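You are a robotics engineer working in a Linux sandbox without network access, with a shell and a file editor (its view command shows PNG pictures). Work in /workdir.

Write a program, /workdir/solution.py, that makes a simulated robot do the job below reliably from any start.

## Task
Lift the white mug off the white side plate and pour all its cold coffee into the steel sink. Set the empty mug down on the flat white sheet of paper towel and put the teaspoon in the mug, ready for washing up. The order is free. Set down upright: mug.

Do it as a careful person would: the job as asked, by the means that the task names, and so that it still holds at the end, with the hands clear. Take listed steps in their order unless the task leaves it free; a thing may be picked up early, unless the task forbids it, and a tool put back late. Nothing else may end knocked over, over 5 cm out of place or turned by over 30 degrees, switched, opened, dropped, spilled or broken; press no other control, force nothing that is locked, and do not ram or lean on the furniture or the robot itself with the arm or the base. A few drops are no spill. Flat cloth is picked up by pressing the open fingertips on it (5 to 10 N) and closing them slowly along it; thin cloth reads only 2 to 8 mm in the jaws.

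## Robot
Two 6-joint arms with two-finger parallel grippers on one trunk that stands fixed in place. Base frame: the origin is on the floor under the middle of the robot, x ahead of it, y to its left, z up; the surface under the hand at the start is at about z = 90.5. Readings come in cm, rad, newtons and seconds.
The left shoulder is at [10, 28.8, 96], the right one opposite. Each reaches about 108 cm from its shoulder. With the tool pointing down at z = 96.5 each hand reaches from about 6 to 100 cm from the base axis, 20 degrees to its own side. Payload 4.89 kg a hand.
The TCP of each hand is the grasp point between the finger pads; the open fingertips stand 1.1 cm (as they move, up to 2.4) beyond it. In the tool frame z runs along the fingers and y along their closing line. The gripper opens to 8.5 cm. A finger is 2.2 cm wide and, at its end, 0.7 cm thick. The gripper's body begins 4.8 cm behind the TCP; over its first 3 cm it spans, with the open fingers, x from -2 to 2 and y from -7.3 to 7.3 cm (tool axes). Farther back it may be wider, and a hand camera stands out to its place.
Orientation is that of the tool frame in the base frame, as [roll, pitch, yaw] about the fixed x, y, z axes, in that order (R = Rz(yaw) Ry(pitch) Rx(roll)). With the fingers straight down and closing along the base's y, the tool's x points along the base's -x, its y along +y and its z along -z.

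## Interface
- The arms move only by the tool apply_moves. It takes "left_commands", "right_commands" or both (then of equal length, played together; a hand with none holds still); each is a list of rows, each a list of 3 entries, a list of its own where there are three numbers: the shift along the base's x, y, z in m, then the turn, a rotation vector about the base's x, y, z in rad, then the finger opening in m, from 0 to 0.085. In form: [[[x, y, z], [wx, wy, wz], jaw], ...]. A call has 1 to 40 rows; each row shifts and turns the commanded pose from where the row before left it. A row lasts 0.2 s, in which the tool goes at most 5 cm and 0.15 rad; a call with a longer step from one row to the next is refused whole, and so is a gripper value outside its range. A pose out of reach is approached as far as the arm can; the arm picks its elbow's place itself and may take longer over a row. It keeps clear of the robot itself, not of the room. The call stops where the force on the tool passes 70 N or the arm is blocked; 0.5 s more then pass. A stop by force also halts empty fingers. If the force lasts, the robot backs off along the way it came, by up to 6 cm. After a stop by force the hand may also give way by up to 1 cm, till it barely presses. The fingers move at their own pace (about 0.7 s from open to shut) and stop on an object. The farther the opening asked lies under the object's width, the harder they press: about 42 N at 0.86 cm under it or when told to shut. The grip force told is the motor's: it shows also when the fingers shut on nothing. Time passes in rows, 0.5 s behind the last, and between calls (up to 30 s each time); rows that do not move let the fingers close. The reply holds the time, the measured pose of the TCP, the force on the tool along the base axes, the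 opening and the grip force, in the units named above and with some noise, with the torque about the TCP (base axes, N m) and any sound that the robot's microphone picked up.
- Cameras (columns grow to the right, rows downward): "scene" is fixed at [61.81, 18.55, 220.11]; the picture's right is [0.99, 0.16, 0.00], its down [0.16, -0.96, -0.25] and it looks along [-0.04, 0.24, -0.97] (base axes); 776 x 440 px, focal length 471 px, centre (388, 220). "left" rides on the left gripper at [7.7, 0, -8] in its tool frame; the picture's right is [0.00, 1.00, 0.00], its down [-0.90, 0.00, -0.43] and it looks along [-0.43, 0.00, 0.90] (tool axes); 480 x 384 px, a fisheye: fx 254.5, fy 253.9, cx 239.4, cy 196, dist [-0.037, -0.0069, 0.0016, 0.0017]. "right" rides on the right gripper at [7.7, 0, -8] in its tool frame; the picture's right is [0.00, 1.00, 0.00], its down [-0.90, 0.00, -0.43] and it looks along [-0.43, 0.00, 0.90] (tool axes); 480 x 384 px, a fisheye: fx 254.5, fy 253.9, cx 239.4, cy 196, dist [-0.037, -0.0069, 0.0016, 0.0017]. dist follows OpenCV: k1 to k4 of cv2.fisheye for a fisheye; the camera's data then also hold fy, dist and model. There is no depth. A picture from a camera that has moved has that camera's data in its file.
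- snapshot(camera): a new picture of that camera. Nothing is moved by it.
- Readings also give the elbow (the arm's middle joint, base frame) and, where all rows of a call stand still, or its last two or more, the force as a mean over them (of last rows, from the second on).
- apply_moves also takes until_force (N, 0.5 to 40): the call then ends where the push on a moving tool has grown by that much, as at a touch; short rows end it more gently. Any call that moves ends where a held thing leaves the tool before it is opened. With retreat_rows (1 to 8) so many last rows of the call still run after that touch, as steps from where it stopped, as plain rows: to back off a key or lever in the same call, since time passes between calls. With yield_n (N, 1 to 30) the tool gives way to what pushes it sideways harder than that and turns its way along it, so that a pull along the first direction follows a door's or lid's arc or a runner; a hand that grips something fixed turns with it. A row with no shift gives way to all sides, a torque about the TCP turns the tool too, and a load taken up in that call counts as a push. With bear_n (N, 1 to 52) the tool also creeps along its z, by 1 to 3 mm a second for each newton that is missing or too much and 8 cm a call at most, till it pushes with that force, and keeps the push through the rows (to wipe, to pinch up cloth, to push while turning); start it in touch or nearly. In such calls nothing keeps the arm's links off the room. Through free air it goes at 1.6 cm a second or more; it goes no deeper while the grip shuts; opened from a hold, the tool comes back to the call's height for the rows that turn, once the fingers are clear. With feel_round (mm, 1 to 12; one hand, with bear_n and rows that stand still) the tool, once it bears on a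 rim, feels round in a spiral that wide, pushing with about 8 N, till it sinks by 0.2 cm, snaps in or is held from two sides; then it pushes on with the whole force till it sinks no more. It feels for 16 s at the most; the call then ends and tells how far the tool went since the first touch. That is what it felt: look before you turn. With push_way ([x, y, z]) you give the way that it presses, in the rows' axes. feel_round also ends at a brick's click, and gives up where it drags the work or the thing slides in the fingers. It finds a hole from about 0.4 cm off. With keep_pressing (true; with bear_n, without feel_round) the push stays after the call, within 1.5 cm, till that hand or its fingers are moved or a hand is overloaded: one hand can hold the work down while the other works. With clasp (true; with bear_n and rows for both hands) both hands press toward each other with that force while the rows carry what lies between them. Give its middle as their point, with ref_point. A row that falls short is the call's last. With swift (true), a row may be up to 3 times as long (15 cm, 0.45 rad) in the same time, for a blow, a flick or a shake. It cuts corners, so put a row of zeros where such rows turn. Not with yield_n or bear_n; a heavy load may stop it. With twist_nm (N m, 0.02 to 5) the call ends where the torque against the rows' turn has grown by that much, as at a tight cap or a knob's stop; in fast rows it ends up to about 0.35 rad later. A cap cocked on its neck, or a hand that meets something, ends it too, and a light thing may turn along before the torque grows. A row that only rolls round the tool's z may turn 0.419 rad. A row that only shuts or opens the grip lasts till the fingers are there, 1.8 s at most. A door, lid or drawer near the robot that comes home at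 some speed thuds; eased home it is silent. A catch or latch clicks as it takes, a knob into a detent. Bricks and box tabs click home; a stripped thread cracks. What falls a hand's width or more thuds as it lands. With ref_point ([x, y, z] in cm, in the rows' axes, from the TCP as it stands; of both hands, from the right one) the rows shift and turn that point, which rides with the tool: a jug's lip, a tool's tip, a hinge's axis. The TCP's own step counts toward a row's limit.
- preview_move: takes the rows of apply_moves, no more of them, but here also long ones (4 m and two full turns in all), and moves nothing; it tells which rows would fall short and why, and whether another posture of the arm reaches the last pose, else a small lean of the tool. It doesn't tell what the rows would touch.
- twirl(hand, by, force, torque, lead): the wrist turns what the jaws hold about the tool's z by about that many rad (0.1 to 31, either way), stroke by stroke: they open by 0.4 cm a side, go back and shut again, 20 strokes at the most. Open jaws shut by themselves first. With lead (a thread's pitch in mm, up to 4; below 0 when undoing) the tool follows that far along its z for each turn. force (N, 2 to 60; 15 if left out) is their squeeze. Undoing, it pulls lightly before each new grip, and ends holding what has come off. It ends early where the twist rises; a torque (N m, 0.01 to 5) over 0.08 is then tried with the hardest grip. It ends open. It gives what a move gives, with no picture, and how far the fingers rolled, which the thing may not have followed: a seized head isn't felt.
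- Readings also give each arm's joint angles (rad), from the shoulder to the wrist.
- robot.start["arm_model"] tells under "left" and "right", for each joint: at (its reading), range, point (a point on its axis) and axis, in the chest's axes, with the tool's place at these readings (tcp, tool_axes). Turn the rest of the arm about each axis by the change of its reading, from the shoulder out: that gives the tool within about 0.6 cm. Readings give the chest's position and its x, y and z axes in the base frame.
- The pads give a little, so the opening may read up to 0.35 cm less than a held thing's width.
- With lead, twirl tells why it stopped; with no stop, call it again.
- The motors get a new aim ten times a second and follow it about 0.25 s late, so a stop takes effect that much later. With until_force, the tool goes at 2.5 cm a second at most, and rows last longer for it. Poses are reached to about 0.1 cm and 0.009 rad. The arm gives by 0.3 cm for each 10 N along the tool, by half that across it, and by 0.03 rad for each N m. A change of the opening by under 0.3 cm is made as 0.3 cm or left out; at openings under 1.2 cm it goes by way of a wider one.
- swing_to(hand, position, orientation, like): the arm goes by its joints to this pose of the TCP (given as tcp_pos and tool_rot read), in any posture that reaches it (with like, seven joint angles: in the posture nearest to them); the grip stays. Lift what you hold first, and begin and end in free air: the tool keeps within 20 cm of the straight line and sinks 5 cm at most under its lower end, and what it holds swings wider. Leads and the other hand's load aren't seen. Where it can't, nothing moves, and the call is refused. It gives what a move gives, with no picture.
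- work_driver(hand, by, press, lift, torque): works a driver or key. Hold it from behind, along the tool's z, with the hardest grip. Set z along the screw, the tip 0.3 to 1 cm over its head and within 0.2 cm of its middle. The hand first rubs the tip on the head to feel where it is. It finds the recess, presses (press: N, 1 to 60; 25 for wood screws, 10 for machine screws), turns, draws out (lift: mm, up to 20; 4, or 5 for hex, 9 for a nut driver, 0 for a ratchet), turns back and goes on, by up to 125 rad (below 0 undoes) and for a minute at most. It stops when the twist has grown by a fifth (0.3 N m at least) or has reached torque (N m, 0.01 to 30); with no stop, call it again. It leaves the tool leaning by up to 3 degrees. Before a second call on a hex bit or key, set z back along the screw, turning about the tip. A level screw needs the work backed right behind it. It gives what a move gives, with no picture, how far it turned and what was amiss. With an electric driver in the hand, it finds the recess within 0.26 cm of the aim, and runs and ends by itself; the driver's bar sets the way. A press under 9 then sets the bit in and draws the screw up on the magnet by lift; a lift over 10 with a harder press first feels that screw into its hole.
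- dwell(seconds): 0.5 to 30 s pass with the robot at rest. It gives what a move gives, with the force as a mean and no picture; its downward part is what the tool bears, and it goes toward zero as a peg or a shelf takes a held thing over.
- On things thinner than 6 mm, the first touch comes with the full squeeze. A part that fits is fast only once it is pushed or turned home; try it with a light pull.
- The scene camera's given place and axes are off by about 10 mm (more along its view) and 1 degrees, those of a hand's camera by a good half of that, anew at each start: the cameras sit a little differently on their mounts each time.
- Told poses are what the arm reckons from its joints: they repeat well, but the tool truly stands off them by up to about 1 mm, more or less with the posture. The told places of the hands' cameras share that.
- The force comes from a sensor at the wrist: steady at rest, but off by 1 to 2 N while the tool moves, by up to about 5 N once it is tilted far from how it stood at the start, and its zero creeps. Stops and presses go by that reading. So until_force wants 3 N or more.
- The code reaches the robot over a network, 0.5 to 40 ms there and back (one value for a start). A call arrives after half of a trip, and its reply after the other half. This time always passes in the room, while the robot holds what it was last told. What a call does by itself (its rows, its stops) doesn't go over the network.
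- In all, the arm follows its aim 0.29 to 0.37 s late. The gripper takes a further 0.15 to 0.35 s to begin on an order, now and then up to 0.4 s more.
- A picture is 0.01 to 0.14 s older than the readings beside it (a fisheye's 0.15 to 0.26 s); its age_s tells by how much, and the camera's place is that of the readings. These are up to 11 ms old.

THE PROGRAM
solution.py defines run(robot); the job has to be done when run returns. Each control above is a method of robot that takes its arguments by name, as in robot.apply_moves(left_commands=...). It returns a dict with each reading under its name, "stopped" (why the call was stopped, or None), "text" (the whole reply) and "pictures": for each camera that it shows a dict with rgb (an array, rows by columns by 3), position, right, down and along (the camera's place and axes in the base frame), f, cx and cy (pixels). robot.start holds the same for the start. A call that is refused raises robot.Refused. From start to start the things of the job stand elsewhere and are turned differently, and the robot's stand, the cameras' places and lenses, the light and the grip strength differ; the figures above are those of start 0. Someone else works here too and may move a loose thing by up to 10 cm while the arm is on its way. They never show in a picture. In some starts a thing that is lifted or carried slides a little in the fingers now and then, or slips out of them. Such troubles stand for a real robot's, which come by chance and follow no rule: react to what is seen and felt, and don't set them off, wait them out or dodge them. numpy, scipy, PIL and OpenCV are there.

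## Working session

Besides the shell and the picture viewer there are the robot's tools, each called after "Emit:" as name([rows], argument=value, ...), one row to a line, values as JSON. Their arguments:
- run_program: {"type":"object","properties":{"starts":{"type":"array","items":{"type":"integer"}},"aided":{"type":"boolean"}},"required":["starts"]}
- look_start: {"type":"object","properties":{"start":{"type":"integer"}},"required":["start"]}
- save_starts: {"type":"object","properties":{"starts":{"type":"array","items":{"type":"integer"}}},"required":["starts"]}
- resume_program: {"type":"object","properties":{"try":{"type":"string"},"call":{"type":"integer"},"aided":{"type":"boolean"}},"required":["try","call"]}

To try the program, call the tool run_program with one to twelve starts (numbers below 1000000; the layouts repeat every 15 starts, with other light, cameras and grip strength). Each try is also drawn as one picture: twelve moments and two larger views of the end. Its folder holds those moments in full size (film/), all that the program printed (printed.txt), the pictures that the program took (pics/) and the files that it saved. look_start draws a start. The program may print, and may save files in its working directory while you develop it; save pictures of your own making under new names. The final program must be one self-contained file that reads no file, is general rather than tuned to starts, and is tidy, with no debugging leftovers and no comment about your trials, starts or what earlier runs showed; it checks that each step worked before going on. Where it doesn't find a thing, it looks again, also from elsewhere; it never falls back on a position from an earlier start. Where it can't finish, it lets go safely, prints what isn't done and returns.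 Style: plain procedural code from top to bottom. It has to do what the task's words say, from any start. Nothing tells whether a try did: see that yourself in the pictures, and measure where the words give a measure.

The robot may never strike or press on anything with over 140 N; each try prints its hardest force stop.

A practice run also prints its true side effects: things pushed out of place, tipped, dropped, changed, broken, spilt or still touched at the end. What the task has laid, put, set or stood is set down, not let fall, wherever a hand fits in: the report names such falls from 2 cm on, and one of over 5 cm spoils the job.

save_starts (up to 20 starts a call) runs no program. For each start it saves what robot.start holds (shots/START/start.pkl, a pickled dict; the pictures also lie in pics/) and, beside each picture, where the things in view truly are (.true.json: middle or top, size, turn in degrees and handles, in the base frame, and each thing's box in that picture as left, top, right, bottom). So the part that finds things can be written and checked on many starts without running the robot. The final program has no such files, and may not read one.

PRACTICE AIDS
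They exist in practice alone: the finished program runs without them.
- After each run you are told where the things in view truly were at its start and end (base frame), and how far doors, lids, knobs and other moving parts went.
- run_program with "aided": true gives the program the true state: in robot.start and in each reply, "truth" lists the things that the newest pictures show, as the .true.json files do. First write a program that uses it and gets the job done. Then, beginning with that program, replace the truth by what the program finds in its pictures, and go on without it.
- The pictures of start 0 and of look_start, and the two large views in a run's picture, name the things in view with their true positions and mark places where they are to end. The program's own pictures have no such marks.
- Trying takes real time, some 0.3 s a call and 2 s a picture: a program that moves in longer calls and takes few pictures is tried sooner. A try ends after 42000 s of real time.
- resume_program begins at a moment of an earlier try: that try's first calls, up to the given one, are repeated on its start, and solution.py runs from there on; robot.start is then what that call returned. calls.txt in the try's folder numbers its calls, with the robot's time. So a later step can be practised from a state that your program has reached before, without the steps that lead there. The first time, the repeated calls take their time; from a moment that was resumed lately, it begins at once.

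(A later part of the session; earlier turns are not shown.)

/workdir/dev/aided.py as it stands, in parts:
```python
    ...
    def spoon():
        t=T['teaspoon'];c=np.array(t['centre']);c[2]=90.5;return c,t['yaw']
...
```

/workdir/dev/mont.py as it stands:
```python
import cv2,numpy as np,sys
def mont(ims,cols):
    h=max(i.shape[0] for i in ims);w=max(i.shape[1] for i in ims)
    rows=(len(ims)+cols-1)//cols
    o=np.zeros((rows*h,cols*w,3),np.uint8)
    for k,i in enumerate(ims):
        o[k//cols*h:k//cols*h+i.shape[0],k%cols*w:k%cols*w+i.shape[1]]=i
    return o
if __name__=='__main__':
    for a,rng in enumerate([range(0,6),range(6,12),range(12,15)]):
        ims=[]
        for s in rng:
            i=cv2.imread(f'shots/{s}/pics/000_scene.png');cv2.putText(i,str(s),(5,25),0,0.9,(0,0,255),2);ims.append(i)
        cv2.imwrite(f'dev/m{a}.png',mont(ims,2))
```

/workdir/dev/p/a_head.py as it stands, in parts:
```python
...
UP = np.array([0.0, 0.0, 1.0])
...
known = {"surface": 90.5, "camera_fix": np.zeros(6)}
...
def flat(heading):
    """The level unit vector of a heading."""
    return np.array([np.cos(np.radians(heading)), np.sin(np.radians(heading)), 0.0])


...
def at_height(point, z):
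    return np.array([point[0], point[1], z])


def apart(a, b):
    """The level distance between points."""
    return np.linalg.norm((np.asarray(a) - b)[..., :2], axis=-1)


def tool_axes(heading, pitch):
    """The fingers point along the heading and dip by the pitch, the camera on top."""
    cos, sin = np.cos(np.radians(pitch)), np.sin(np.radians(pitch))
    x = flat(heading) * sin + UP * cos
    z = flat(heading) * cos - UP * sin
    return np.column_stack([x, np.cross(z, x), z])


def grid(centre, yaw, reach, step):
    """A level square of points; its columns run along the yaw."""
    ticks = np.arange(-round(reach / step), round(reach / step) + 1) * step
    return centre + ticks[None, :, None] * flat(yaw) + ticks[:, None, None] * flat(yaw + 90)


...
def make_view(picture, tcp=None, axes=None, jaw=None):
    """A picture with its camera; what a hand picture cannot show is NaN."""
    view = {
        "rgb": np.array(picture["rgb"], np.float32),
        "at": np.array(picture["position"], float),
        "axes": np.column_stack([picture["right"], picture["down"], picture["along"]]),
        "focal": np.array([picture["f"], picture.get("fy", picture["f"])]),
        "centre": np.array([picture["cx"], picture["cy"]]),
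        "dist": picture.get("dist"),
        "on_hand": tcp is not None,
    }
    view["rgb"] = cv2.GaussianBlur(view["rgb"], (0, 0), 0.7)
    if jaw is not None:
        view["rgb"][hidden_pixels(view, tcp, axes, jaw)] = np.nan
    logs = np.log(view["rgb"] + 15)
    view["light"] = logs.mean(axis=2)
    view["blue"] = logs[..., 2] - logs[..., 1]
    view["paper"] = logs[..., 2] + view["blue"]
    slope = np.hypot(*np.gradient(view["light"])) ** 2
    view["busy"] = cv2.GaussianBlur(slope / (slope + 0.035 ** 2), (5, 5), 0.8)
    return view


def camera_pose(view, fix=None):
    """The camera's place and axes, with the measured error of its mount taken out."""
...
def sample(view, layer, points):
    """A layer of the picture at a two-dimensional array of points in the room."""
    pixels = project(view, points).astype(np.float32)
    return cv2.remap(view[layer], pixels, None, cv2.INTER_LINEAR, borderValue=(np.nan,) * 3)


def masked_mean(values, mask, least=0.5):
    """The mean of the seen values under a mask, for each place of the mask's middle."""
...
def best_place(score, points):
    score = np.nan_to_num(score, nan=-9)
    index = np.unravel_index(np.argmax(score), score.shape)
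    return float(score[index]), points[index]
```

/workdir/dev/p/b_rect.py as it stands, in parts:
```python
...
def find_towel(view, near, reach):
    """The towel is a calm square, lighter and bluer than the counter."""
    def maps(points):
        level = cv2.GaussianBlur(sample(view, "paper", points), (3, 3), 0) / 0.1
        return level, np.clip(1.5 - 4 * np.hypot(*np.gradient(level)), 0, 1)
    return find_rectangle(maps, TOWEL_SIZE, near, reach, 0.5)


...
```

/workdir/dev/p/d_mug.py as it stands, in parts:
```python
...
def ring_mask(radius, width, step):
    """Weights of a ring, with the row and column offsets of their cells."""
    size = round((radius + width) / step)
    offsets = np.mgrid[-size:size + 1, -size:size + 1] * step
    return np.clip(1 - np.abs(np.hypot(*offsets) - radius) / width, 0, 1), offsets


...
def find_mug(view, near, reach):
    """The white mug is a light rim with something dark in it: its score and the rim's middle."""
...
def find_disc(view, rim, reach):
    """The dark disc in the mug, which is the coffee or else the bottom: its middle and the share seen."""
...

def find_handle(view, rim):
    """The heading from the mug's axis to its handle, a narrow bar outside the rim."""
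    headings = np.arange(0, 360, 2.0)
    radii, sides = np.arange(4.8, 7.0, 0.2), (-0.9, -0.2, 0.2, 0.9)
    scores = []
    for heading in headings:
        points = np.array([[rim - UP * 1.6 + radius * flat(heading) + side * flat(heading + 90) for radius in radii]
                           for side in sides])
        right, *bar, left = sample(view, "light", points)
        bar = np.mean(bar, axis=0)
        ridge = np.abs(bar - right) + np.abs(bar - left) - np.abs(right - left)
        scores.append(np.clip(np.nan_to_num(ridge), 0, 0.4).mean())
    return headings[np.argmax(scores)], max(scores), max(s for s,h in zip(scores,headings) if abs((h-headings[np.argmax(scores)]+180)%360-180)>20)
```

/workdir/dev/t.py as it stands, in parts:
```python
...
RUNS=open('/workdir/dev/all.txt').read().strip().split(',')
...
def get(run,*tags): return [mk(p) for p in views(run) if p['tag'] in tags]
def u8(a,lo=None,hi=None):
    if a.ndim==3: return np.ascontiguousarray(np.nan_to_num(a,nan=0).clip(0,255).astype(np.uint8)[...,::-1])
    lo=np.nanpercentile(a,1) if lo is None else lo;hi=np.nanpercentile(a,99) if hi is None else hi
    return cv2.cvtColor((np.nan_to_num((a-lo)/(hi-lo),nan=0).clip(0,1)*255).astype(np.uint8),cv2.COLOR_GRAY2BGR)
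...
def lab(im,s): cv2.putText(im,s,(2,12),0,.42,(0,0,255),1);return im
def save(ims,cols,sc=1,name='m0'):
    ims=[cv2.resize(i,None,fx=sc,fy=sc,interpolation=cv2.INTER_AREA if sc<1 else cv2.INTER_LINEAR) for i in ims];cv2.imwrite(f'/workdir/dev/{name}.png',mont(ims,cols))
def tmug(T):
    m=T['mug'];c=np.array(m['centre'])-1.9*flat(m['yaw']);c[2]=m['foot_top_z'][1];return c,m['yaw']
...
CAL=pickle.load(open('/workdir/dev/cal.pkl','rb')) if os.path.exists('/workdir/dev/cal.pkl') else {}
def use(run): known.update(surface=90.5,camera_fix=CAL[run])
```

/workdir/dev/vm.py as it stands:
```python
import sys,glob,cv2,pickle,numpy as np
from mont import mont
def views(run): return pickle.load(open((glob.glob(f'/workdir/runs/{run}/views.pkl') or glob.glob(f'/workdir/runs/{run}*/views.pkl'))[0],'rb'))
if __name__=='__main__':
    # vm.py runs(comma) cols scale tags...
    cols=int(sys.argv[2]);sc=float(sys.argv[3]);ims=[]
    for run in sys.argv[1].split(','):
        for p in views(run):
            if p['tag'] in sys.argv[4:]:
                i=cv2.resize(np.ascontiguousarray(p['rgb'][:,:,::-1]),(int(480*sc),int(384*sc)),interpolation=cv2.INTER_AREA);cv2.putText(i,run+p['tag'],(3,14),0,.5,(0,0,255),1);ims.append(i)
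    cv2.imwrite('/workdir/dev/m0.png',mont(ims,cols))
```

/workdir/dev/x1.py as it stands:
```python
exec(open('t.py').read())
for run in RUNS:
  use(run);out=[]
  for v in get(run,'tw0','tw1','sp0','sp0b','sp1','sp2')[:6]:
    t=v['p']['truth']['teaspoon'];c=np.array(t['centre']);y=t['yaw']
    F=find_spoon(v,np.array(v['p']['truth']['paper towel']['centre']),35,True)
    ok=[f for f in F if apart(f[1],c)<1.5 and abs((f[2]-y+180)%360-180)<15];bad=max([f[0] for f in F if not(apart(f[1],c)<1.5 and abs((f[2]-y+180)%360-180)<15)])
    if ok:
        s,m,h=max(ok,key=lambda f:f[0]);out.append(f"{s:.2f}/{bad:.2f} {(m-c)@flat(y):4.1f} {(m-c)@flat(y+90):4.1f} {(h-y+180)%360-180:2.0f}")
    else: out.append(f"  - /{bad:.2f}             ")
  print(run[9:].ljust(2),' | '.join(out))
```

View /workdir/dev/m0.png

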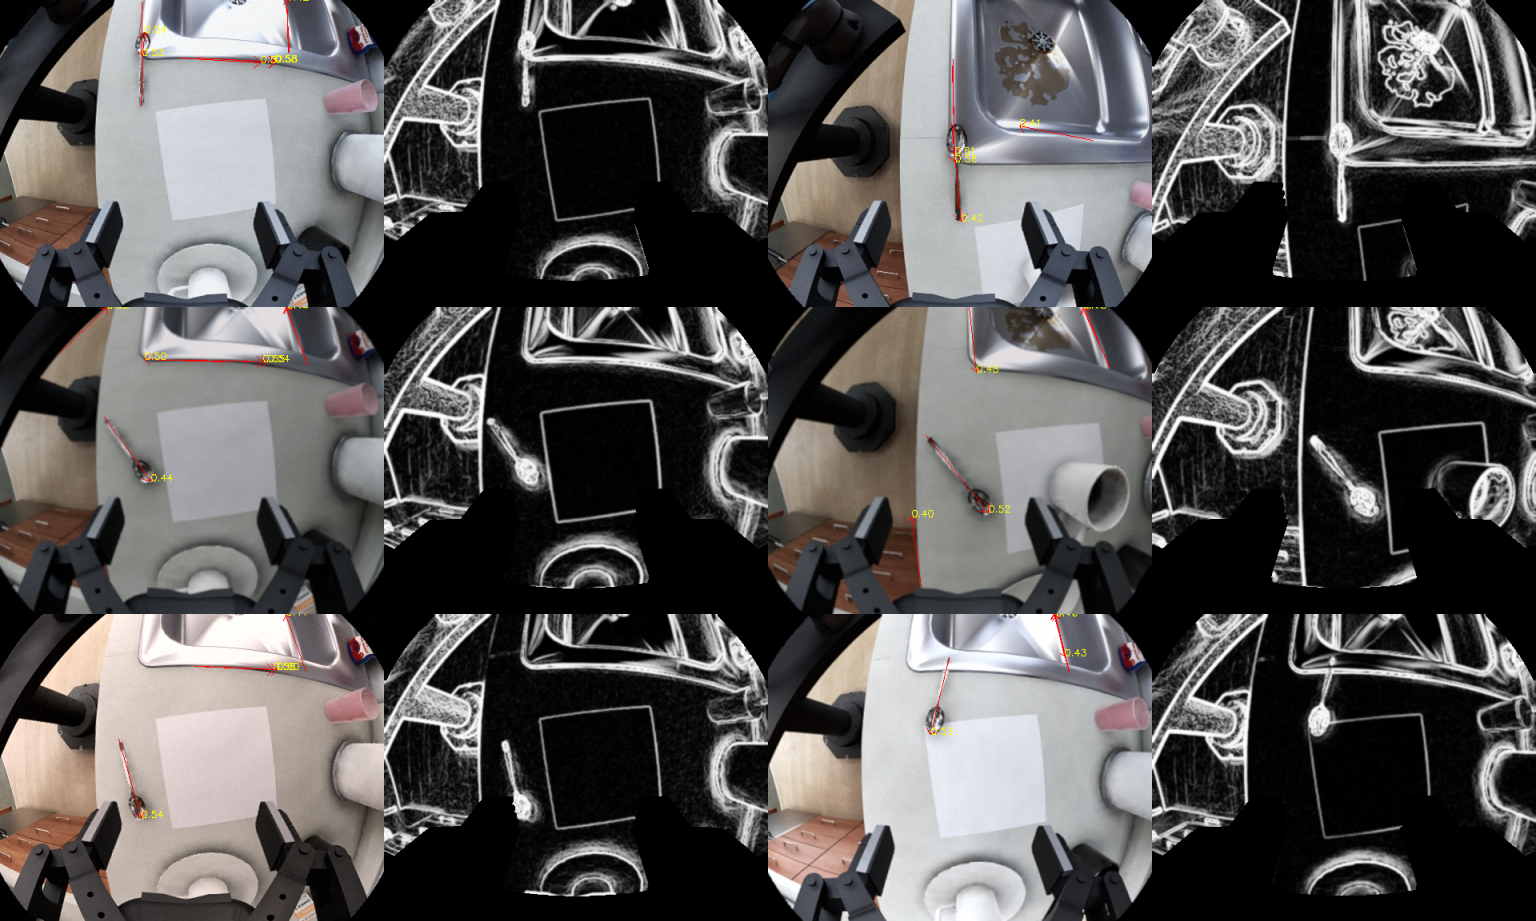

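```bash
cd /workdir/dev; python - <<'E'
s=open('p/a_head.py').read()
a=s.index('    slope = np.hypot');b=s.index('    return view\n\n\ndef camera_pose')
s=s[:a]+"""    down, right = np.gradient(view["light"])
    dd, rr, dr = (cv2.GaussianBlur(product, (7, 7), 1.5) for product in (down * down, right * right, down * right))
    strong = down * down + right * right
    weak = (dd + rr) / 2 - np.hypot((dd - rr) / 2, dr)
    view["lines"] = cv2.GaussianBlur(strong / (strong + 0.035 ** 2), (5, 5), 0.8)
    view["specks"] = weak / (weak + 0.025 ** 2)
"""+s[b:]
open('p/a_head.py','w').write(s)
E
cat > p/e_spoon.py <<'E'


# ---------------------------------------------------------------- spoon

SPOON_LENGTH = 14.0
BOWL_AT = 4.6            # from the spoon's middle to that of its bowl


def bowl_oval(long, wide, count):
    """Points round the bowl's middle but for the neck: along, across and up from the spoon's middle."""
    angles = np.linspace(0.7 - np.pi, np.pi - 0.7, count)
    return np.column_stack([BOWL_AT + long * np.cos(angles), wide * np.sin(angles), np.full(count, 1.2)])


def handle_lines(sides, first=-6.8, last=1.4):
    """Points on lines along the handle."""
    return np.array([[along, side, np.interp(along, [-5, 0.5], [0.2, 1.25])]
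                     for side in sides for along in np.arange(first, last, 0.4)])


BOWL = np.concatenate([bowl_oval(2.1, 1.2, 24), bowl_oval(1.6, 0.8, 16), bowl_oval(0.9, 0.4, 8)])
ROUND_BOWL = bowl_oval(3.1, 2.1, 28)
HANDLE = handle_lines([-0.25, 0.25])
BESIDE_HANDLE = handle_lines([-1.25, 1.25])
PAST_HANDLE = handle_lines([-0.25, 0.25], -10.5, -7.7)


def spoon_scores(view, poses):
    """For each (x, y, heading): is there a speckled bowl with a line for a handle, and calm around them?"""
    ahead = np.array([flat(heading) for heading in poses[:, 2]])
    frames = np.stack([ahead, np.cross(UP, ahead), np.broadcast_to(UP, ahead.shape)], axis=1)
    middles = np.column_stack([poses[:, :2], np.full(len(poses), known["surface"])])

    def mean(layer, part, unseen):
        return np.nan_to_num(sample(view, layer, middles[:, None] + part @ frames), nan=unseen).mean(axis=1)

    bowl = mean("specks", BOWL, 0) - mean("specks", ROUND_BOWL, 0.2)
    handle = mean("lines", HANDLE, 0) - 0.7 * mean("lines", BESIDE_HANDLE, 0.3) - 0.4 * mean("lines", PAST_HANDLE, 0.3)
    return np.sqrt(np.clip(bowl, 0, 1) * np.clip(handle, 0, 1))


def find_spoon(view, near, reach,all=False):
    """The lying spoon: its score, its middle and the heading from its handle to its bowl."""
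    step = 0.3
    points = grid(at_height(near, known["surface"] + 1.2), 0, reach + BOWL_AT + 4, step)
    specks = sample(view, "specks", points)
    bowls = masked_mean(specks, ring_mask(0, 2.2, step)[0]) - masked_mean(specks, ring_mask(3.2, 0.6, step)[0])
    bowls[apart(points, near) > reach + BOWL_AT] = np.nan
    found = []
    for _ in range(10):
        bowl = best_place(bowls, points)[1]
        bowls[apart(points, bowl) < 2] = np.nan
        poses = np.array([[*(bowl - BOWL_AT * flat(heading))[:2], heading] for heading in range(0, 360, 3)])
        pose = poses[np.argmax(spoon_scores(view, poses))]
        for size in (0.4, 0.2, 0.1, 0.05):
            poses = pose + size * np.mgrid[-2:3, -2:3, -10:11:5].reshape(3, -1).T
            scores = spoon_scores(view, poses)
            pose = poses[np.argmax(scores)]
        found.append((scores.max(), at_height(pose, known["surface"]), pose[2] % 360))
    if all: return found
    return max(found, key=lambda spoon: spoon[0])
E
time python x1.py
```

```text
0  0.61/0.50  0.2  0.1  0 | 0.63/0.41  0.4  0.1 -0 | 0.70/0.48  0.2  0.1 -0 | 0.64/0.47  0.1 -0.0 -0 | 0.65/0.46  0.1 -0.0  0
1  0.83/0.50  0.0  0.1  0 | 0.76/0.47 -0.0  0.0  1 | 0.80/0.44 -0.0  0.0  1
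2  0.78/0.58  0.2  0.1 -1 | 0.64/0.52  0.0  0.2  0 | 0.77/0.48 -0.1  0.2 -0 | 0.75/0.44 -0.1  0.1  0 | 0.71/0.39  0.1  0.1  0
3  0.77/0.60 -0.1  0.1 -1 | 0.79/0.44 -0.1  0.0 -1 | 0.83/0.59 -0.1  0.1 -0 | 0.83/0.37 -0.2  0.0 -1 | 0.83/0.39 -0.2  0.0 -1 | 0.76/0.38 -0.1 -0.0 -0
4    - /0.54              | 0.72/0.39  0.3 -0.1 -1 | 0.80/0.56  0.1  0.1  0 | 0.81/0.52  0.0  0.1 -0 | 0.71/0.35  0.3  0.0 -0
5  0.76/0.58  0.1 -0.2  2 | 0.67/0.43 -0.1 -0.3  2 | 0.72/0.48 -0.1 -0.1  1 | 0.72/0.46 -0.1 -0.2  2 | 0.78/0.44 -0.1 -0.2  0 | 0.69/0.32 -0.2 -0.1  1
6  0.72/0.55 -0.2  0.2  0 | 0.70/0.55  0.0  0.0 -0 | 0.79/0.58 -0.1  0.1  0 | 0.78/0.58 -0.1  0.1  0 | 0.80/0.58 -0.1  0.1 -0 | 0.69/0.54  0.2  0.1  0
7  0.68/0.54 -0.0 -0.2 -0 |   - /0.44              | 0.74/0.48  0.0 -0.1  2 | 0.72/0.45 -0.1 -0.2  1 | 0.79/0.46 -0.0 -0.0 -1 | 0.74/0.23 -0.0 -0.1  0
8  0.58/0.52 -0.1  0.2 -3 | 0.46/0.43  0.4  0.1 -1 | 0.54/0.42  0.4  0.1 -1 | 0.58/0.50  0.1  0.0  0 | 0.60/0.31 -0.0 -0.0 -1
9  0.81/0.52  0.1 -0.0  0 | 0.68/0.44 -0.1 -0.0  2 | 0.77/0.45  0.3 -0.0 -1 | 0.79/0.47 -0.0  0.1 -2 | 0.71/0.34  0.3  0.0 -0
10 0.65/0.54 -0.2  0.2  1 | 0.68/0.38 -0.1  0.3  3 | 0.81/0.35 -0.1  0.1  1 | 0.77/0.42  0.1  0.1  2 | 0.74/0.49  0.0  0.1  3 |   - /0.30             
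11 0.75/0.51 -0.0 -0.1 -1 | 0.62/0.48  0.1 -0.1 -0 | 0.77/0.39  0.2  0.0 -1 | 0.75/0.35 -0.1 -0.1 -1 | 0.78/0.39  0.2  0.0 -1 | 0.67/0.28  0.1 -0.1 -1
12 0.74/0.54 -0.1 -0.0  2 | 0.64/0.38  0.0  0.1  0 | 0.77/0.56 -0.1 -0.1  2 | 0.76/0.50  0.0 -0.1  2 | 0.74/0.39 -0.1  0.0  2 | 0.64/0.36 -0.1  0.0  1
13 0.70/0.55  0.1  0.0 -0 | 0.66/0.53  0.2 -0.0  1 | 0.76/0.48 -0.1  0.0  0 | 0.77/0.47  0.1  0.1  1 | 0.73/0.47 -0.0  0.1  2 | 0.67/0.31  0.0  0.1  1
14 0.60/0.52  0.0  0.0 -2 | 0.50/0.38  0.5  0.0 -3 | 0.62/0.57  0.1 -0.1  0 | 0.61/0.42  0.0 -0.1  0 | 0.62/0.41 -0.0 -0.1 -0 | 0.62/0.40 -0.1 -0.1 -0
real	0m17.996s
user	0m17.735s
sys	0m0.313s
```

```bash
cd /workdir/dev; cat > x2.py <<'E'
exec(open('t.py').read())
ims=[]
for run in RUNS:
  use(run)
  for v in get(run,'tw0','tw1','sp0','sp0b','sp1'):
    c=np.array(v['p']['truth']['paper towel']['centre']);t=v['p']['truth']['teaspoon']
    F=[f for f in find_spoon(v,c,35,True) if apart(f[1],t['centre'])>1.5 or abs((f[2]-t['yaw']+180)%360-180)>15]
    s,m,h=max(F,key=lambda f:f[0])
    if s>float(sys.argv[1]):
        P=grid(m+UP,h,12,.1)[::-1][70:-70]
        ims.append(lab(u8(sample(v,'rgb',P)),run[9:]+v['p']['tag']+' %.2f'%s))
save(ims,6,1)
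E
python x2.py .46
```

```text
(no output)
```

View /workdir/dev/m0.png

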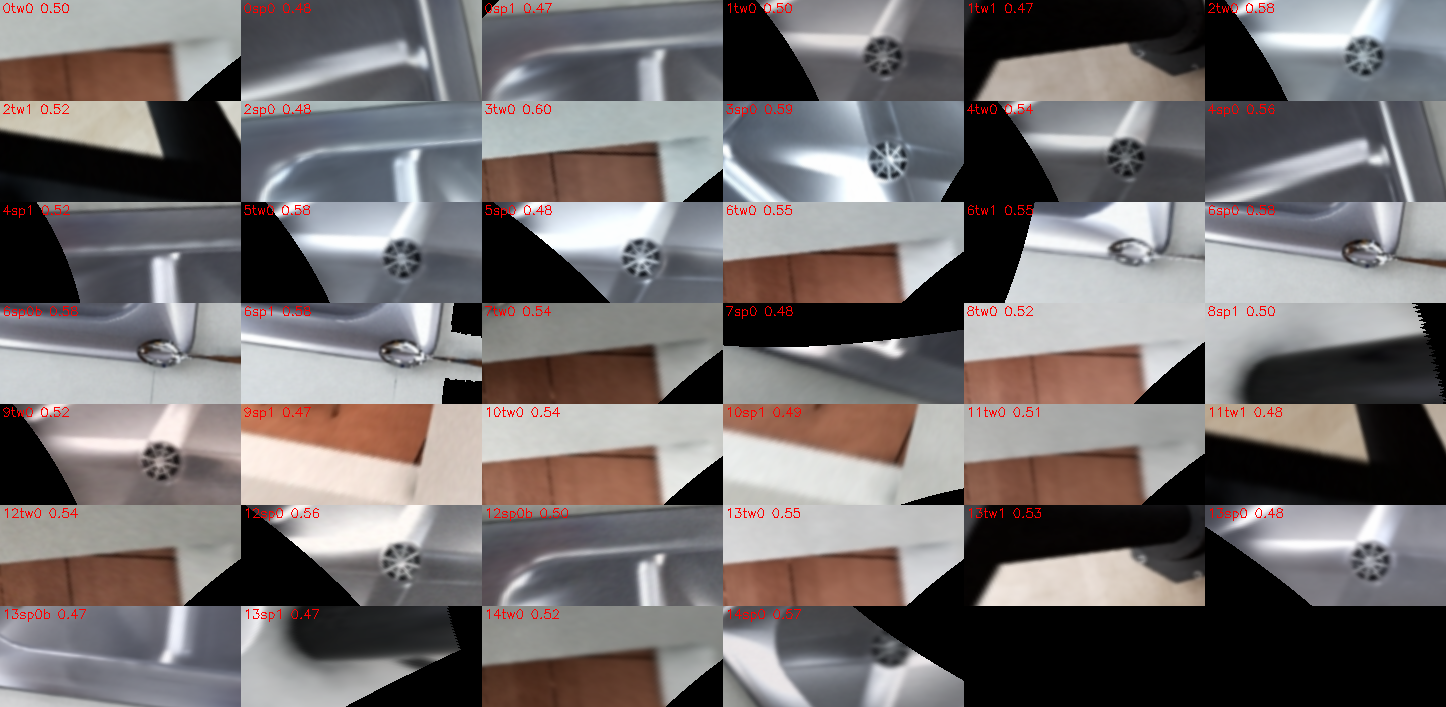

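```bash
cd /workdir/dev; python - <<'E'
s=open('p/e_spoon.py').read()
a=s.index("    def mean(layer");b=s.index("def find_spoon")
s=s[:a]+'''    def values(layer, part):
        return sample(view, layer, middles[:, None] + part @ frames)

    def mean(layer, part, unseen):
        return np.nan_to_num(values(layer, part), nan=unseen).mean(axis=1)

    bowl = mean("specks", BOWL, 0) - mean("specks", ROUND_BOWL, 0.2)
    handle = mean("lines", HANDLE, 0) - 0.7 * mean("lines", BESIDE_HANDLE, 0.3) - 0.4 * mean("lines", PAST_HANDLE, 0.3)
    right, left = np.split(values("light", BESIDE_HANDLE), 2, axis=1)
    alike = np.nan_to_num(1 / (1 + ((right - left) / 0.3) ** 2), nan=0.5).mean(axis=1)
    return np.sqrt(np.clip(bowl, 0, 1) * np.clip(handle, 0, 1) * alike)


'''+s[b:]
s=s.replace("bowls[apart(points, near) > reach + BOWL_AT] = np.nan","bowls[(apart(points, near) > reach + BOWL_AT) | over_basin(points)] = np.nan")
open('p/e_spoon.py','w').write(s)
s=open('p/b_rect.py').read()
s+='''

def over_basin(points):
    offsets = points - known["basin"]
    return (np.abs(offsets @ known["along"]) < BASIN_SIZE[0] / 2) & (np.abs(offsets @ known["back"]) < BASIN_SIZE[1] / 2)
'''
open('p/b_rect.py','w').write(s)
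s=open('t.py').read()
s=s.replace("camera_fix=CAL[run])","camera_fix=CAL[run],along=-U,back=V,basin=np.array(views(run)[3]['truth']['kitchen sink']['centre'])-2.8*V)")
open('t.py','w').write(s)
E
python x1.py; python x2.py .33
```

```text
0  0.59/0.31  0.2  0.1  0 | 0.62/0.23  0.4  0.1 -0 | 0.70/0.41  0.2  0.1 -0 | 0.58/0.40 -0.0 -0.3  2 | 0.60/0.40 -0.1 -0.0  2
1  0.81/0.32  0.0  0.1  0 | 0.71/0.35 -0.0  0.1  1 | 0.79/0.38  0.0  0.1  1
2  0.77/0.36  0.3  0.1 -0 | 0.62/0.26 -0.0  0.1  1 | 0.75/0.44 -0.0  0.2 -0 | 0.74/0.37 -0.0  0.1  0 | 0.64/0.21 -0.1  0.1 -0
3  0.74/0.36 -0.1  0.0 -0 | 0.77/0.40 -0.1 -0.0 -0 | 0.79/0.36 -0.2  0.1  0 | 0.76/0.31 -0.2 -0.0  1 | 0.78/0.30 -0.1 -0.1  0 | 0.62/0.25  0.3  0.0  0
4    - /0.31              | 0.65/0.32  0.1 -0.2 -0 | 0.76/0.42 -0.1  0.0 -0 | 0.78/0.46  0.0  0.1  0 | 0.57/0.19  0.3 -0.0  0
5  0.73/0.34 -0.0 -0.3  2 | 0.62/0.31 -0.1 -0.5  2 | 0.69/0.37 -0.1 -0.2  1 | 0.69/0.40 -0.1 -0.2  2 | 0.75/0.30 -0.1 -0.2  0 | 0.60/0.23 -0.2 -0.0  0
6  0.70/0.31 -0.2  0.2  0 | 0.66/0.48  0.1  0.0  0 | 0.78/0.42 -0.1  0.1  0 | 0.77/0.42 -0.1  0.1  0 | 0.79/0.38 -0.2  0.1  0 | 0.55/0.40  0.3  0.0  1
7  0.66/0.39  0.0 -0.2  0 |   - /0.40              | 0.73/0.36  0.0 -0.1  1 | 0.72/0.34 -0.1 -0.2  1 | 0.74/0.34 -0.0 -0.1  0 | 0.70/0.18 -0.0 -0.1 -0
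8  0.54/0.41  0.2  0.2 -2 | 0.42/0.38  0.2  0.1 -0 | 0.52/0.38  0.5  0.0 -1 | 0.57/0.28  0.1  0.0  1 | 0.48/0.26 -0.1 -0.0 -1
9  0.78/0.29  0.0  0.0 -0 | 0.64/0.37 -0.0 -0.0  2 | 0.77/0.43  0.3 -0.0 -1 | 0.78/0.41 -0.0  0.1 -2 | 0.65/0.31  0.3 -0.0  2
10 0.59/0.30 -0.2  0.1  0 | 0.66/0.26 -0.1  0.2  4 | 0.79/0.23 -0.1  0.1  1 | 0.76/0.39  0.1  0.1  2 | 0.74/0.43  0.0  0.1  3 |   - /0.29             
11 0.73/0.32 -0.0 -0.2 -1 | 0.60/0.27  0.1 -0.1 -0 | 0.77/0.38 -0.1  0.0 -1 | 0.75/0.35 -0.1 -0.1 -1 | 0.77/0.28  0.1  0.0 -1 | 0.52/0.26  0.2 -0.1 -2
12 0.72/0.29 -0.1 -0.1  2 | 0.62/0.28 -0.1 -0.3  2 | 0.76/0.43 -0.2 -0.1  2 | 0.76/0.46 -0.1 -0.2  2 | 0.71/0.25 -0.1 -0.1  2 | 0.55/0.30 -0.0 -0.0  2
13 0.68/0.33  0.5  0.0 -1 | 0.62/0.33  0.2 -0.0  1 | 0.75/0.43 -0.0  0.0  0 | 0.76/0.43  0.1  0.1  1 | 0.73/0.30 -0.0  0.1  2 | 0.57/0.29  0.3  0.0  2
14 0.60/0.29  0.0  0.0 -2 | 0.50/0.23  0.5  0.0 -3 | 0.62/0.35  0.1 -0.1  0 | 0.60/0.33  0.0 -0.1  0 | 0.61/0.27  0.0 -0.1  0 | 0.61/0.27 -0.0 -0.2 -0
```

View /workdir/dev/m0.png

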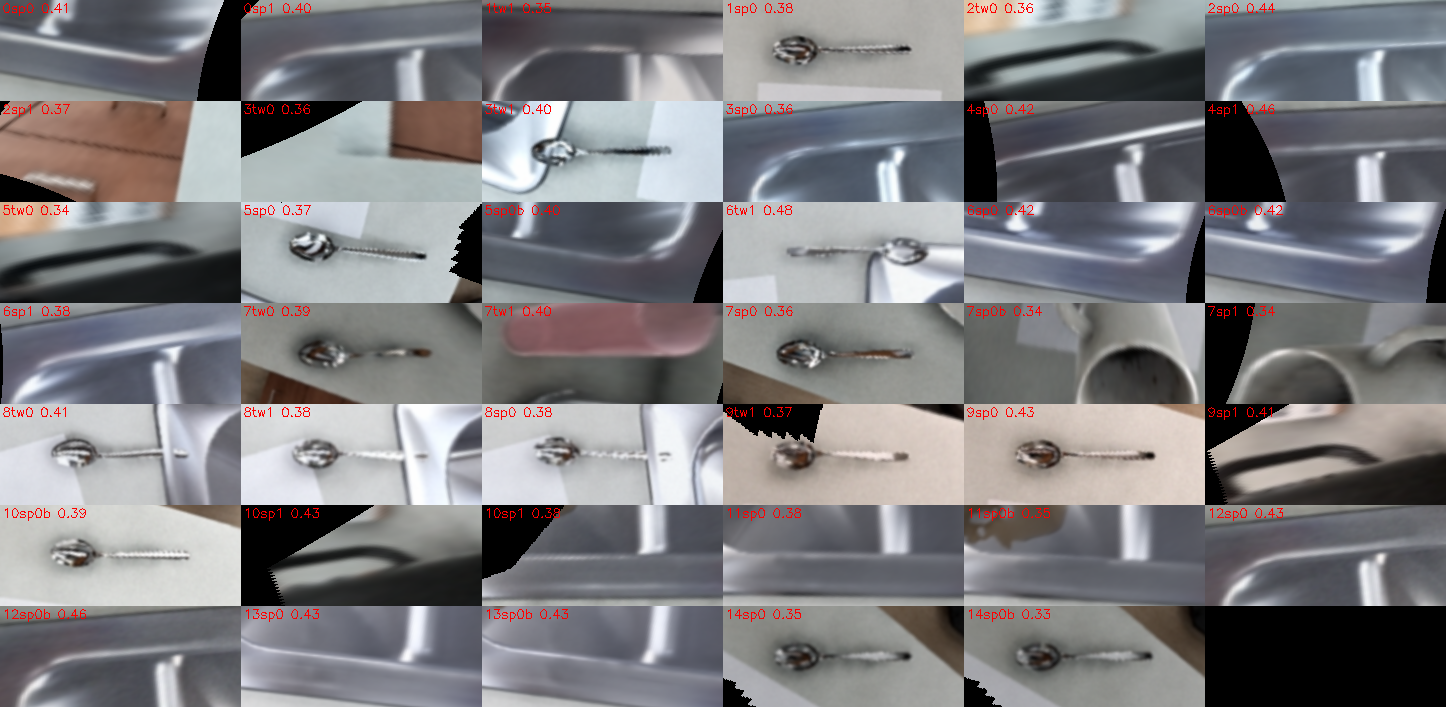

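```bash
cd /workdir/dev; python - <<'E'
s=open('p/e_spoon.py').read()
s=s.replace('''    bowl = mean("specks", BOWL, 0) - mean("specks", ROUND_BOWL, 0.2)
''','''    specks = np.sort(np.nan_to_num(values("specks", BOWL)), axis=1)
    bowl = specks[:, :len(BOWL) * 2 // 3].mean(axis=1) - 0.7 * mean("specks", ROUND_BOWL, 0.2)
''')
s=s.replace("over_basin(points)] = np.nan","over_basin(points, 1.5)] = np.nan")
open('p/e_spoon.py','w').write(s)
s=open('p/b_rect.py').read()
a=s.index('def over_basin')
s=s[:a]+'''def over_basin(points, margin):
    offsets = np.abs((points - known["basin"]) @ np.column_stack([known["along"], known["back"]]))
    return np.all(offsets < np.array(BASIN_SIZE) / 2 + margin, axis=-1)
'''
open('p/b_rect.py','w').write(s)
E
python x1.py
```

```text
0  0.57/0.32  0.2  0.1  0 | 0.59/0.21  0.3  0.1 -0 | 0.68/0.16  0.1  0.0 -0 | 0.56/0.22 -0.0 -0.3  2 | 0.57/0.22 -0.1 -0.0  2
1  0.81/0.35 -0.0  0.1  0 | 0.71/0.28 -0.1  0.1  1 | 0.78/0.30  0.0  0.1  1
2  0.76/0.39  0.2  0.1 -1 | 0.61/0.22 -0.0  0.1  1 | 0.74/0.19 -0.0  0.2 -0 | 0.73/0.28 -0.0  0.1  0 | 0.61/0.11 -0.1  0.1 -0
3  0.75/0.35 -0.1  0.0 -0 | 0.78/0.32 -0.1 -0.0 -0 | 0.78/0.32 -0.2  0.1  0 | 0.75/0.29 -0.3 -0.0  0 | 0.76/0.29 -0.1 -0.1  0 | 0.59/0.16  0.3  0.1 -0
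4    - /0.35              | 0.66/0.38  0.1 -0.2 -0 | 0.77/0.22 -0.1  0.1  0 | 0.79/0.20  0.0  0.1  0 | 0.56/0.27  0.3 -0.0  0
5  0.73/0.37 -0.0 -0.3  2 | 0.63/0.25 -0.1 -0.5  2 | 0.68/0.25 -0.1 -0.2  1 | 0.69/0.25 -0.1 -0.2  2 | 0.74/0.28 -0.1 -0.2  0 | 0.57/0.12 -0.2 -0.1  0
6  0.69/0.34 -0.2  0.1  1 | 0.66/0.50  0.1  0.0  0 | 0.76/0.25 -0.2  0.1  0 | 0.75/0.31 -0.1  0.1  1 | 0.76/0.32 -0.2  0.1  0 | 0.52/0.38  0.3  0.0  1
7  0.65/0.33  0.0 -0.2  0 |   - /0.39              | 0.73/0.32  0.0 -0.1  2 | 0.71/0.34 -0.1 -0.2  1 | 0.73/0.32 -0.0 -0.1  0 | 0.68/0.15 -0.0 -0.1 -0
8  0.51/0.36  0.2  0.2 -2 | 0.41/0.28  0.2  0.1 -0 | 0.51/0.31  0.4  0.1 -1 | 0.55/0.27  0.1  0.0  0 | 0.45/0.21 -0.1 -0.0 -1
9  0.77/0.32  0.0  0.0 -0 | 0.64/0.27 -0.0 -0.0  2 | 0.77/0.28 -0.1 -0.0 -1 | 0.77/0.40 -0.1  0.1 -2 | 0.63/0.23  0.3 -0.0  2
10 0.57/0.31 -0.2  0.1  0 | 0.65/0.21 -0.1  0.3  3 | 0.77/0.24 -0.1  0.1  1 | 0.74/0.26  0.0  0.1  2 | 0.72/0.45  0.0  0.1  2 |   - /0.23             
11 0.73/0.34  0.0 -0.1 -1 | 0.64/0.19  0.0 -0.1 -0 | 0.75/0.24  0.2 -0.0 -1 | 0.74/0.22 -0.1 -0.1 -1 | 0.76/0.20  0.2 -0.0 -1 | 0.50/0.17  0.2 -0.1 -1
12 0.72/0.32 -0.1 -0.1  2 | 0.62/0.26 -0.0 -0.3  2 | 0.75/0.29 -0.2 -0.1  2 | 0.75/0.27 -0.1 -0.1  2 | 0.70/0.27  0.2 -0.1  2 | 0.51/0.24 -0.0 -0.0  2
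13 0.66/0.35  0.1 -0.0 -1 | 0.61/0.22 -0.0 -0.0  1 | 0.74/0.20 -0.1  0.0  0 | 0.75/0.19  0.1  0.1  1 | 0.72/0.29 -0.0  0.1  2 | 0.53/0.20  0.3  0.0  2
14 0.58/0.31  0.0  0.0 -2 | 0.48/0.19  0.3  0.0 -3 | 0.60/0.21  0.1 -0.1  0 | 0.59/0.23  0.0 -0.1  0 | 0.60/0.21 -0.0 -0.1  0 | 0.59/0.21 -0.1 -0.1  0
```

```bash
cd /workdir/dev
python vm.py 008_start5,008_start13,006_start0 6 0.55 sp5 ins0 ins1 ins2 end0 end1
```

```text
(no output)
```

View /workdir/dev/m0.png

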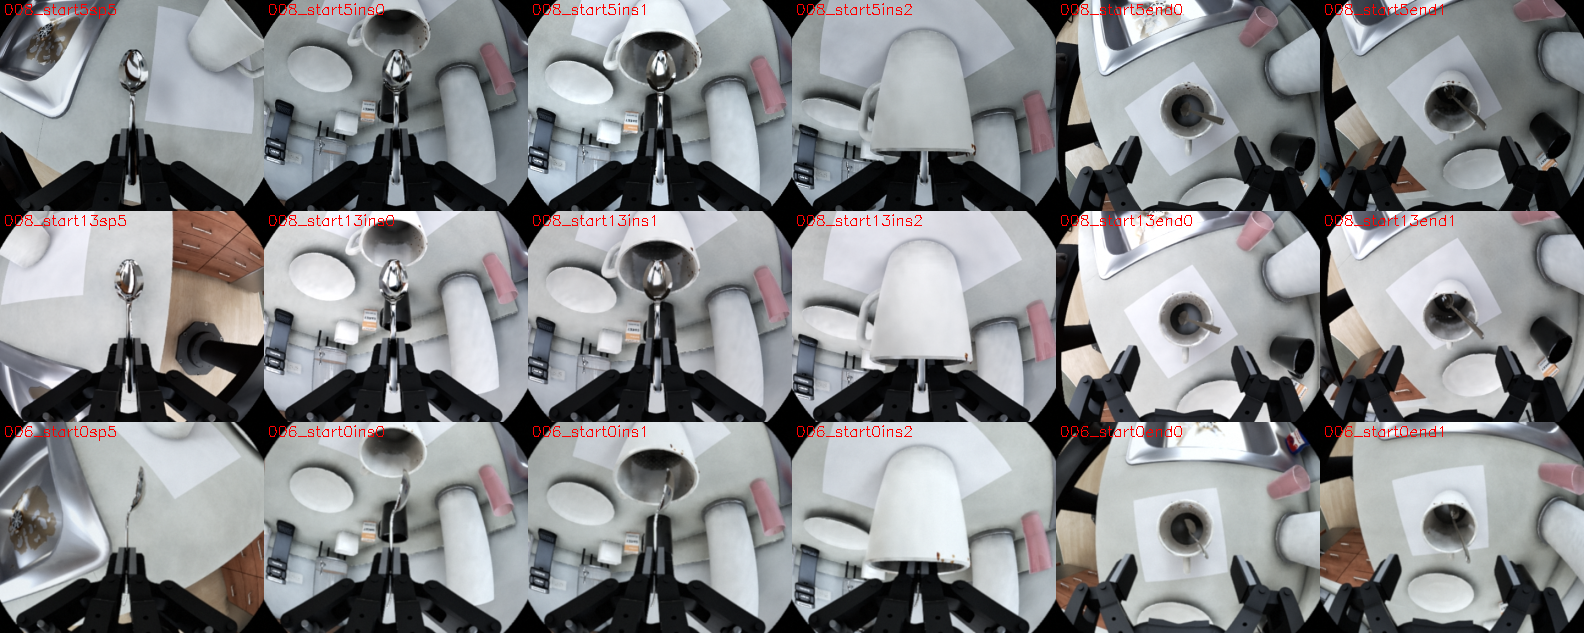

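```bash
cd /workdir/dev; python - <<'E'
s=open('p/d_mug.py').read()
a=s.index('def find_handle')
s=s[:a]+'''def find_bar(view, middle, radii, headings):
    """The narrow bar that runs outward from a middle at one of the headings: its contrast and heading."""
    found = []
    for heading in headings:
        sides = np.array([-0.9, -0.2, 0.2, 0.9])[:, None, None] * flat(heading + 90)
        right, *bar, left = sample(view, "light", middle + radii[:, None] * flat(heading) + sides)
        bar = np.mean(bar, axis=0)
        ridge = np.abs(bar - right) + np.abs(bar - left) - np.abs(right - left)
        found.append((np.clip(np.nan_to_num(ridge), 0, 0.4).mean(), heading % 360))
    return max(found)
'''
open('p/d_mug.py','w').write(s)
E
cat > x1.py <<'E'
exec(open('t.py').read())
for run in RUNS:
  use(run);out=[];ref=None
  for v in get(run,'held0','held1','held2','held3','back0','tw3','tw4'):
    P,R=v['p']['tcp'];tag=v['p']['tag'];d,sh=find_disc(v,P+UP*2.5,2);d=R.T@(d-P)
    t=R.T@(np.array(v['p']['truth']['mug']['centre'])-P)
    if tag=='held0': ref=d;t0=t
    if tag=='back0': ref=tool_axes(0,45).T@np.array([.18,0,2.52-9.7])
    out.append(f"{np.linalg.norm(d-ref):.1f}/{np.linalg.norm(t-t0):.1f} {sh:.1f}")
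  o2=[]
  for v in get(run,'ins0','ins1'):
    m,y=tmug(v['p']['truth']);s,c=find_mug(v,m,6);o2.append(f"{s:.2f} {apart(c,m):.1f}")
  for v in get(run,'sp5','ins0','ins2'):
    P,R=v['p']['tcp'];loc=(BOWL+[2.6,0,0])@tool_axes(0,60)+[-1.1,0,2.36]
    o2.append('%.2f'%np.nanmean(sample(v,'lines',(P+loc@R.T)[None])))
  for v in get(run,'set0','end0'):
    m,y=tmug(v['p']['truth']);s,c=find_mug(v,m,14);b,h=find_bar(v,c,np.r_[2.6:3.3:.1],range(0,360,3));ts,tc,ty=find_towel(v,m,14);o2.append(f"m{s:.2f} b{b:.2f} t{ts:.2f} {apart(tc,v['p']['truth']['paper towel']['centre']):.1f}")
  print(run[9:].ljust(2),' '.join(out),'|',' | '.join(o2))
E
python x1.py
cat > ../solution.py <<'E'
def run(robot):
    for rows in ([[[.2,0,-.2],[0,0,-1.5],.085]],[[[.2,0,-.2],[0,0,0],.085],[[0,0,0],[0,0,-2],.085],[[0,0,0],[0,0,-2],.085]],[[[.2,0,-.2],[0,0,0],.085],[[.7,0,0],[0,0,0],.085]],[[[.2,0,-.2],[0,0,0],.085],[[-.45,-.2,-.2],[0,0,0],.085]]):
        r=robot.preview_move(left_commands=rows);print({k:v for k,v in r.items()})
    print(list(robot.start))
E
```

```text
0  0.0/0.0 0.6 0.4/0.1 0.8 0.3/0.1 0.7 0.6/1.1 1.0 1.9/1.3 1.0 1.8/1.3 1.0 2.3/1.8 1.0 | 0.62 0.3 | 0.70 0.3 | 0.16 | 0.30 | 0.01 | m0.82 b0.30 t0.53 12.5 | m0.79 b0.27 t0.52 11.7
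1  0.0/0.0 1.0 2.8/2.9 0.9 2.7/2.8 1.0 3.2/3.3 1.0 | 
2  0.0/0.0 0.9 0.1/0.0 1.0 0.1/0.1 0.8 0.2/0.1 1.0 0.5/0.1 1.0 0.5/0.1 1.0 0.5/0.2 1.0 | 0.69 0.3 | 0.75 0.3 | 0.79 | 0.85 | 0.00 | m0.83 b0.15 t0.60 12.2 | m0.75 b0.30 t0.56 12.1
3  0.0/0.0 1.0 0.0/0.0 1.0 0.1/0.1 1.0 0.1/0.1 1.0 0.2/0.1 1.0 0.2/0.0 1.0 0.1/0.0 1.0 | 0.63 0.2 | 0.64 0.2 | 0.79 | 0.84 | 0.01 | m0.85 b0.27 t0.43 0.8 | m0.71 b0.40 t0.44 12.1
4  0.0/0.0 1.0 0.0/0.1 1.0 0.1/0.1 1.0 0.1/0.1 1.0 0.6/0.1 1.0 0.5/0.1 1.0 0.6/0.1 1.0 | 0.58 0.2 | 0.63 0.2 | 0.83 | 0.86 | 0.01 | m0.84 b0.28 t0.46 12.0 | m0.73 b0.29 t0.40 12.1
5  0.0/0.0 1.0 0.0/0.1 1.0 0.0/0.1 1.0 1.1/1.2 1.0 1.1/1.2 1.0 1.8/1.8 1.0 2.2/2.4 1.0 | 0.68 0.2 | 0.77 0.2 | 0.75 | 0.84 | 0.01 | m0.83 b0.24 t0.39 0.1 | m0.79 b0.38 t0.51 11.3
6  0.0/0.0 1.0 0.1/0.1 1.0 0.1/0.1 1.0 0.1/0.1 1.0 0.1/0.0 1.0 0.2/0.1 1.0 0.2/0.1 1.0 | 0.55 0.2 | 0.55 0.2 | 0.77 | 0.82 | 0.01 | m0.80 b0.26 t0.54 11.9 | m0.79 b0.33 t0.52 12.0
7  0.0/0.0 1.0 0.0/0.0 1.0 0.0/0.0 1.0 0.1/0.1 1.0 0.1/0.1 1.0 0.1/0.1 1.0 0.1/0.1 1.0 | 0.70 0.1 | 0.73 0.1 | 0.84 | 0.84 | 0.02 | m0.84 b0.32 t0.41 11.9 | m0.83 b0.32 t0.40 12.0
8  0.0/0.0 0.7 0.7/0.1 0.7 0.0/0.1 0.8 0.1/0.1 1.0 0.7/0.0 1.0 0.6/0.0 1.0 0.7/0.1 1.0 | 0.72 0.1 | 0.74 0.1 | 0.77 | 0.82 | 0.01 | m0.83 b0.19 t0.52 12.6 | m0.75 b0.31 t0.55 12.1
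9  0.0/0.0 1.0 0.0/0.1 1.0 0.2/0.3 1.0 0.7/0.8 1.0 1.2/0.9 1.0 1.1/0.9 1.0 1.1/0.9 1.0 | 0.58 0.3 | 0.67 0.2 | 0.79 | 0.71 | 0.01 | m0.85 b0.17 t0.41 0.5 | m0.79 b0.27 t0.48 12.5
10 0.0/0.0 0.8 0.1/0.0 0.9 0.1/0.0 0.9 0.1/0.1 1.0 0.2/0.1 1.0 0.0/0.1 1.0 0.1/0.1 1.0 | 0.65 0.2 | 0.71 0.2 | 0.74 | 0.73 | 0.00 | m0.81 b0.16 t0.44 0.7 | m0.77 b0.38 t0.50 11.9
11 0.0/0.0 1.0 0.0/0.1 1.0 0.1/0.0 0.9 0.1/0.1 1.0 0.1/0.1 1.0 0.0/0.0 1.0 0.1/0.1 1.0 | 0.61 0.2 | 0.61 0.2 | 0.83 | 0.83 | 0.00 | m0.77 b0.18 t0.45 0.6 | m0.72 b0.40 t0.50 11.6
12 0.0/0.0 1.0 0.1/0.1 1.0 0.1/0.0 1.0 0.1/0.0 1.0 0.1/0.1 1.0 0.1/0.0 1.0 0.1/0.1 1.0 | 0.58 0.2 | 0.63 0.3 | 0.73 | 0.82 | 0.02 | m0.83 b0.22 t0.56 12.1 | m0.78 b0.40 t0.52 11.9
13 0.0/0.0 0.8 0.0/0.0 0.9 0.1/0.1 0.9 0.1/0.1 1.0 0.2/0.1 1.0 0.3/0.1 1.0 0.2/0.1 1.0 | 0.62 0.2 | 0.71 0.3 | 0.77 | 0.75 | 0.00 | m0.81 b0.20 t0.44 0.4 | m0.73 b0.34 t0.51 12.0
14 0.0/0.0 1.0 0.0/0.1 1.0 0.1/0.1 1.0 0.1/0.1 1.0 0.3/0.1 1.0 0.2/0.1 1.0 0.2/0.1 1.0 | 0.58 0.2 | 0.62 0.2 | 0.79 | 0.85 | 0.01 | m0.79 b0.25 t0.41 0.7 | m0.74 b0.36 t0.47 11.4
```

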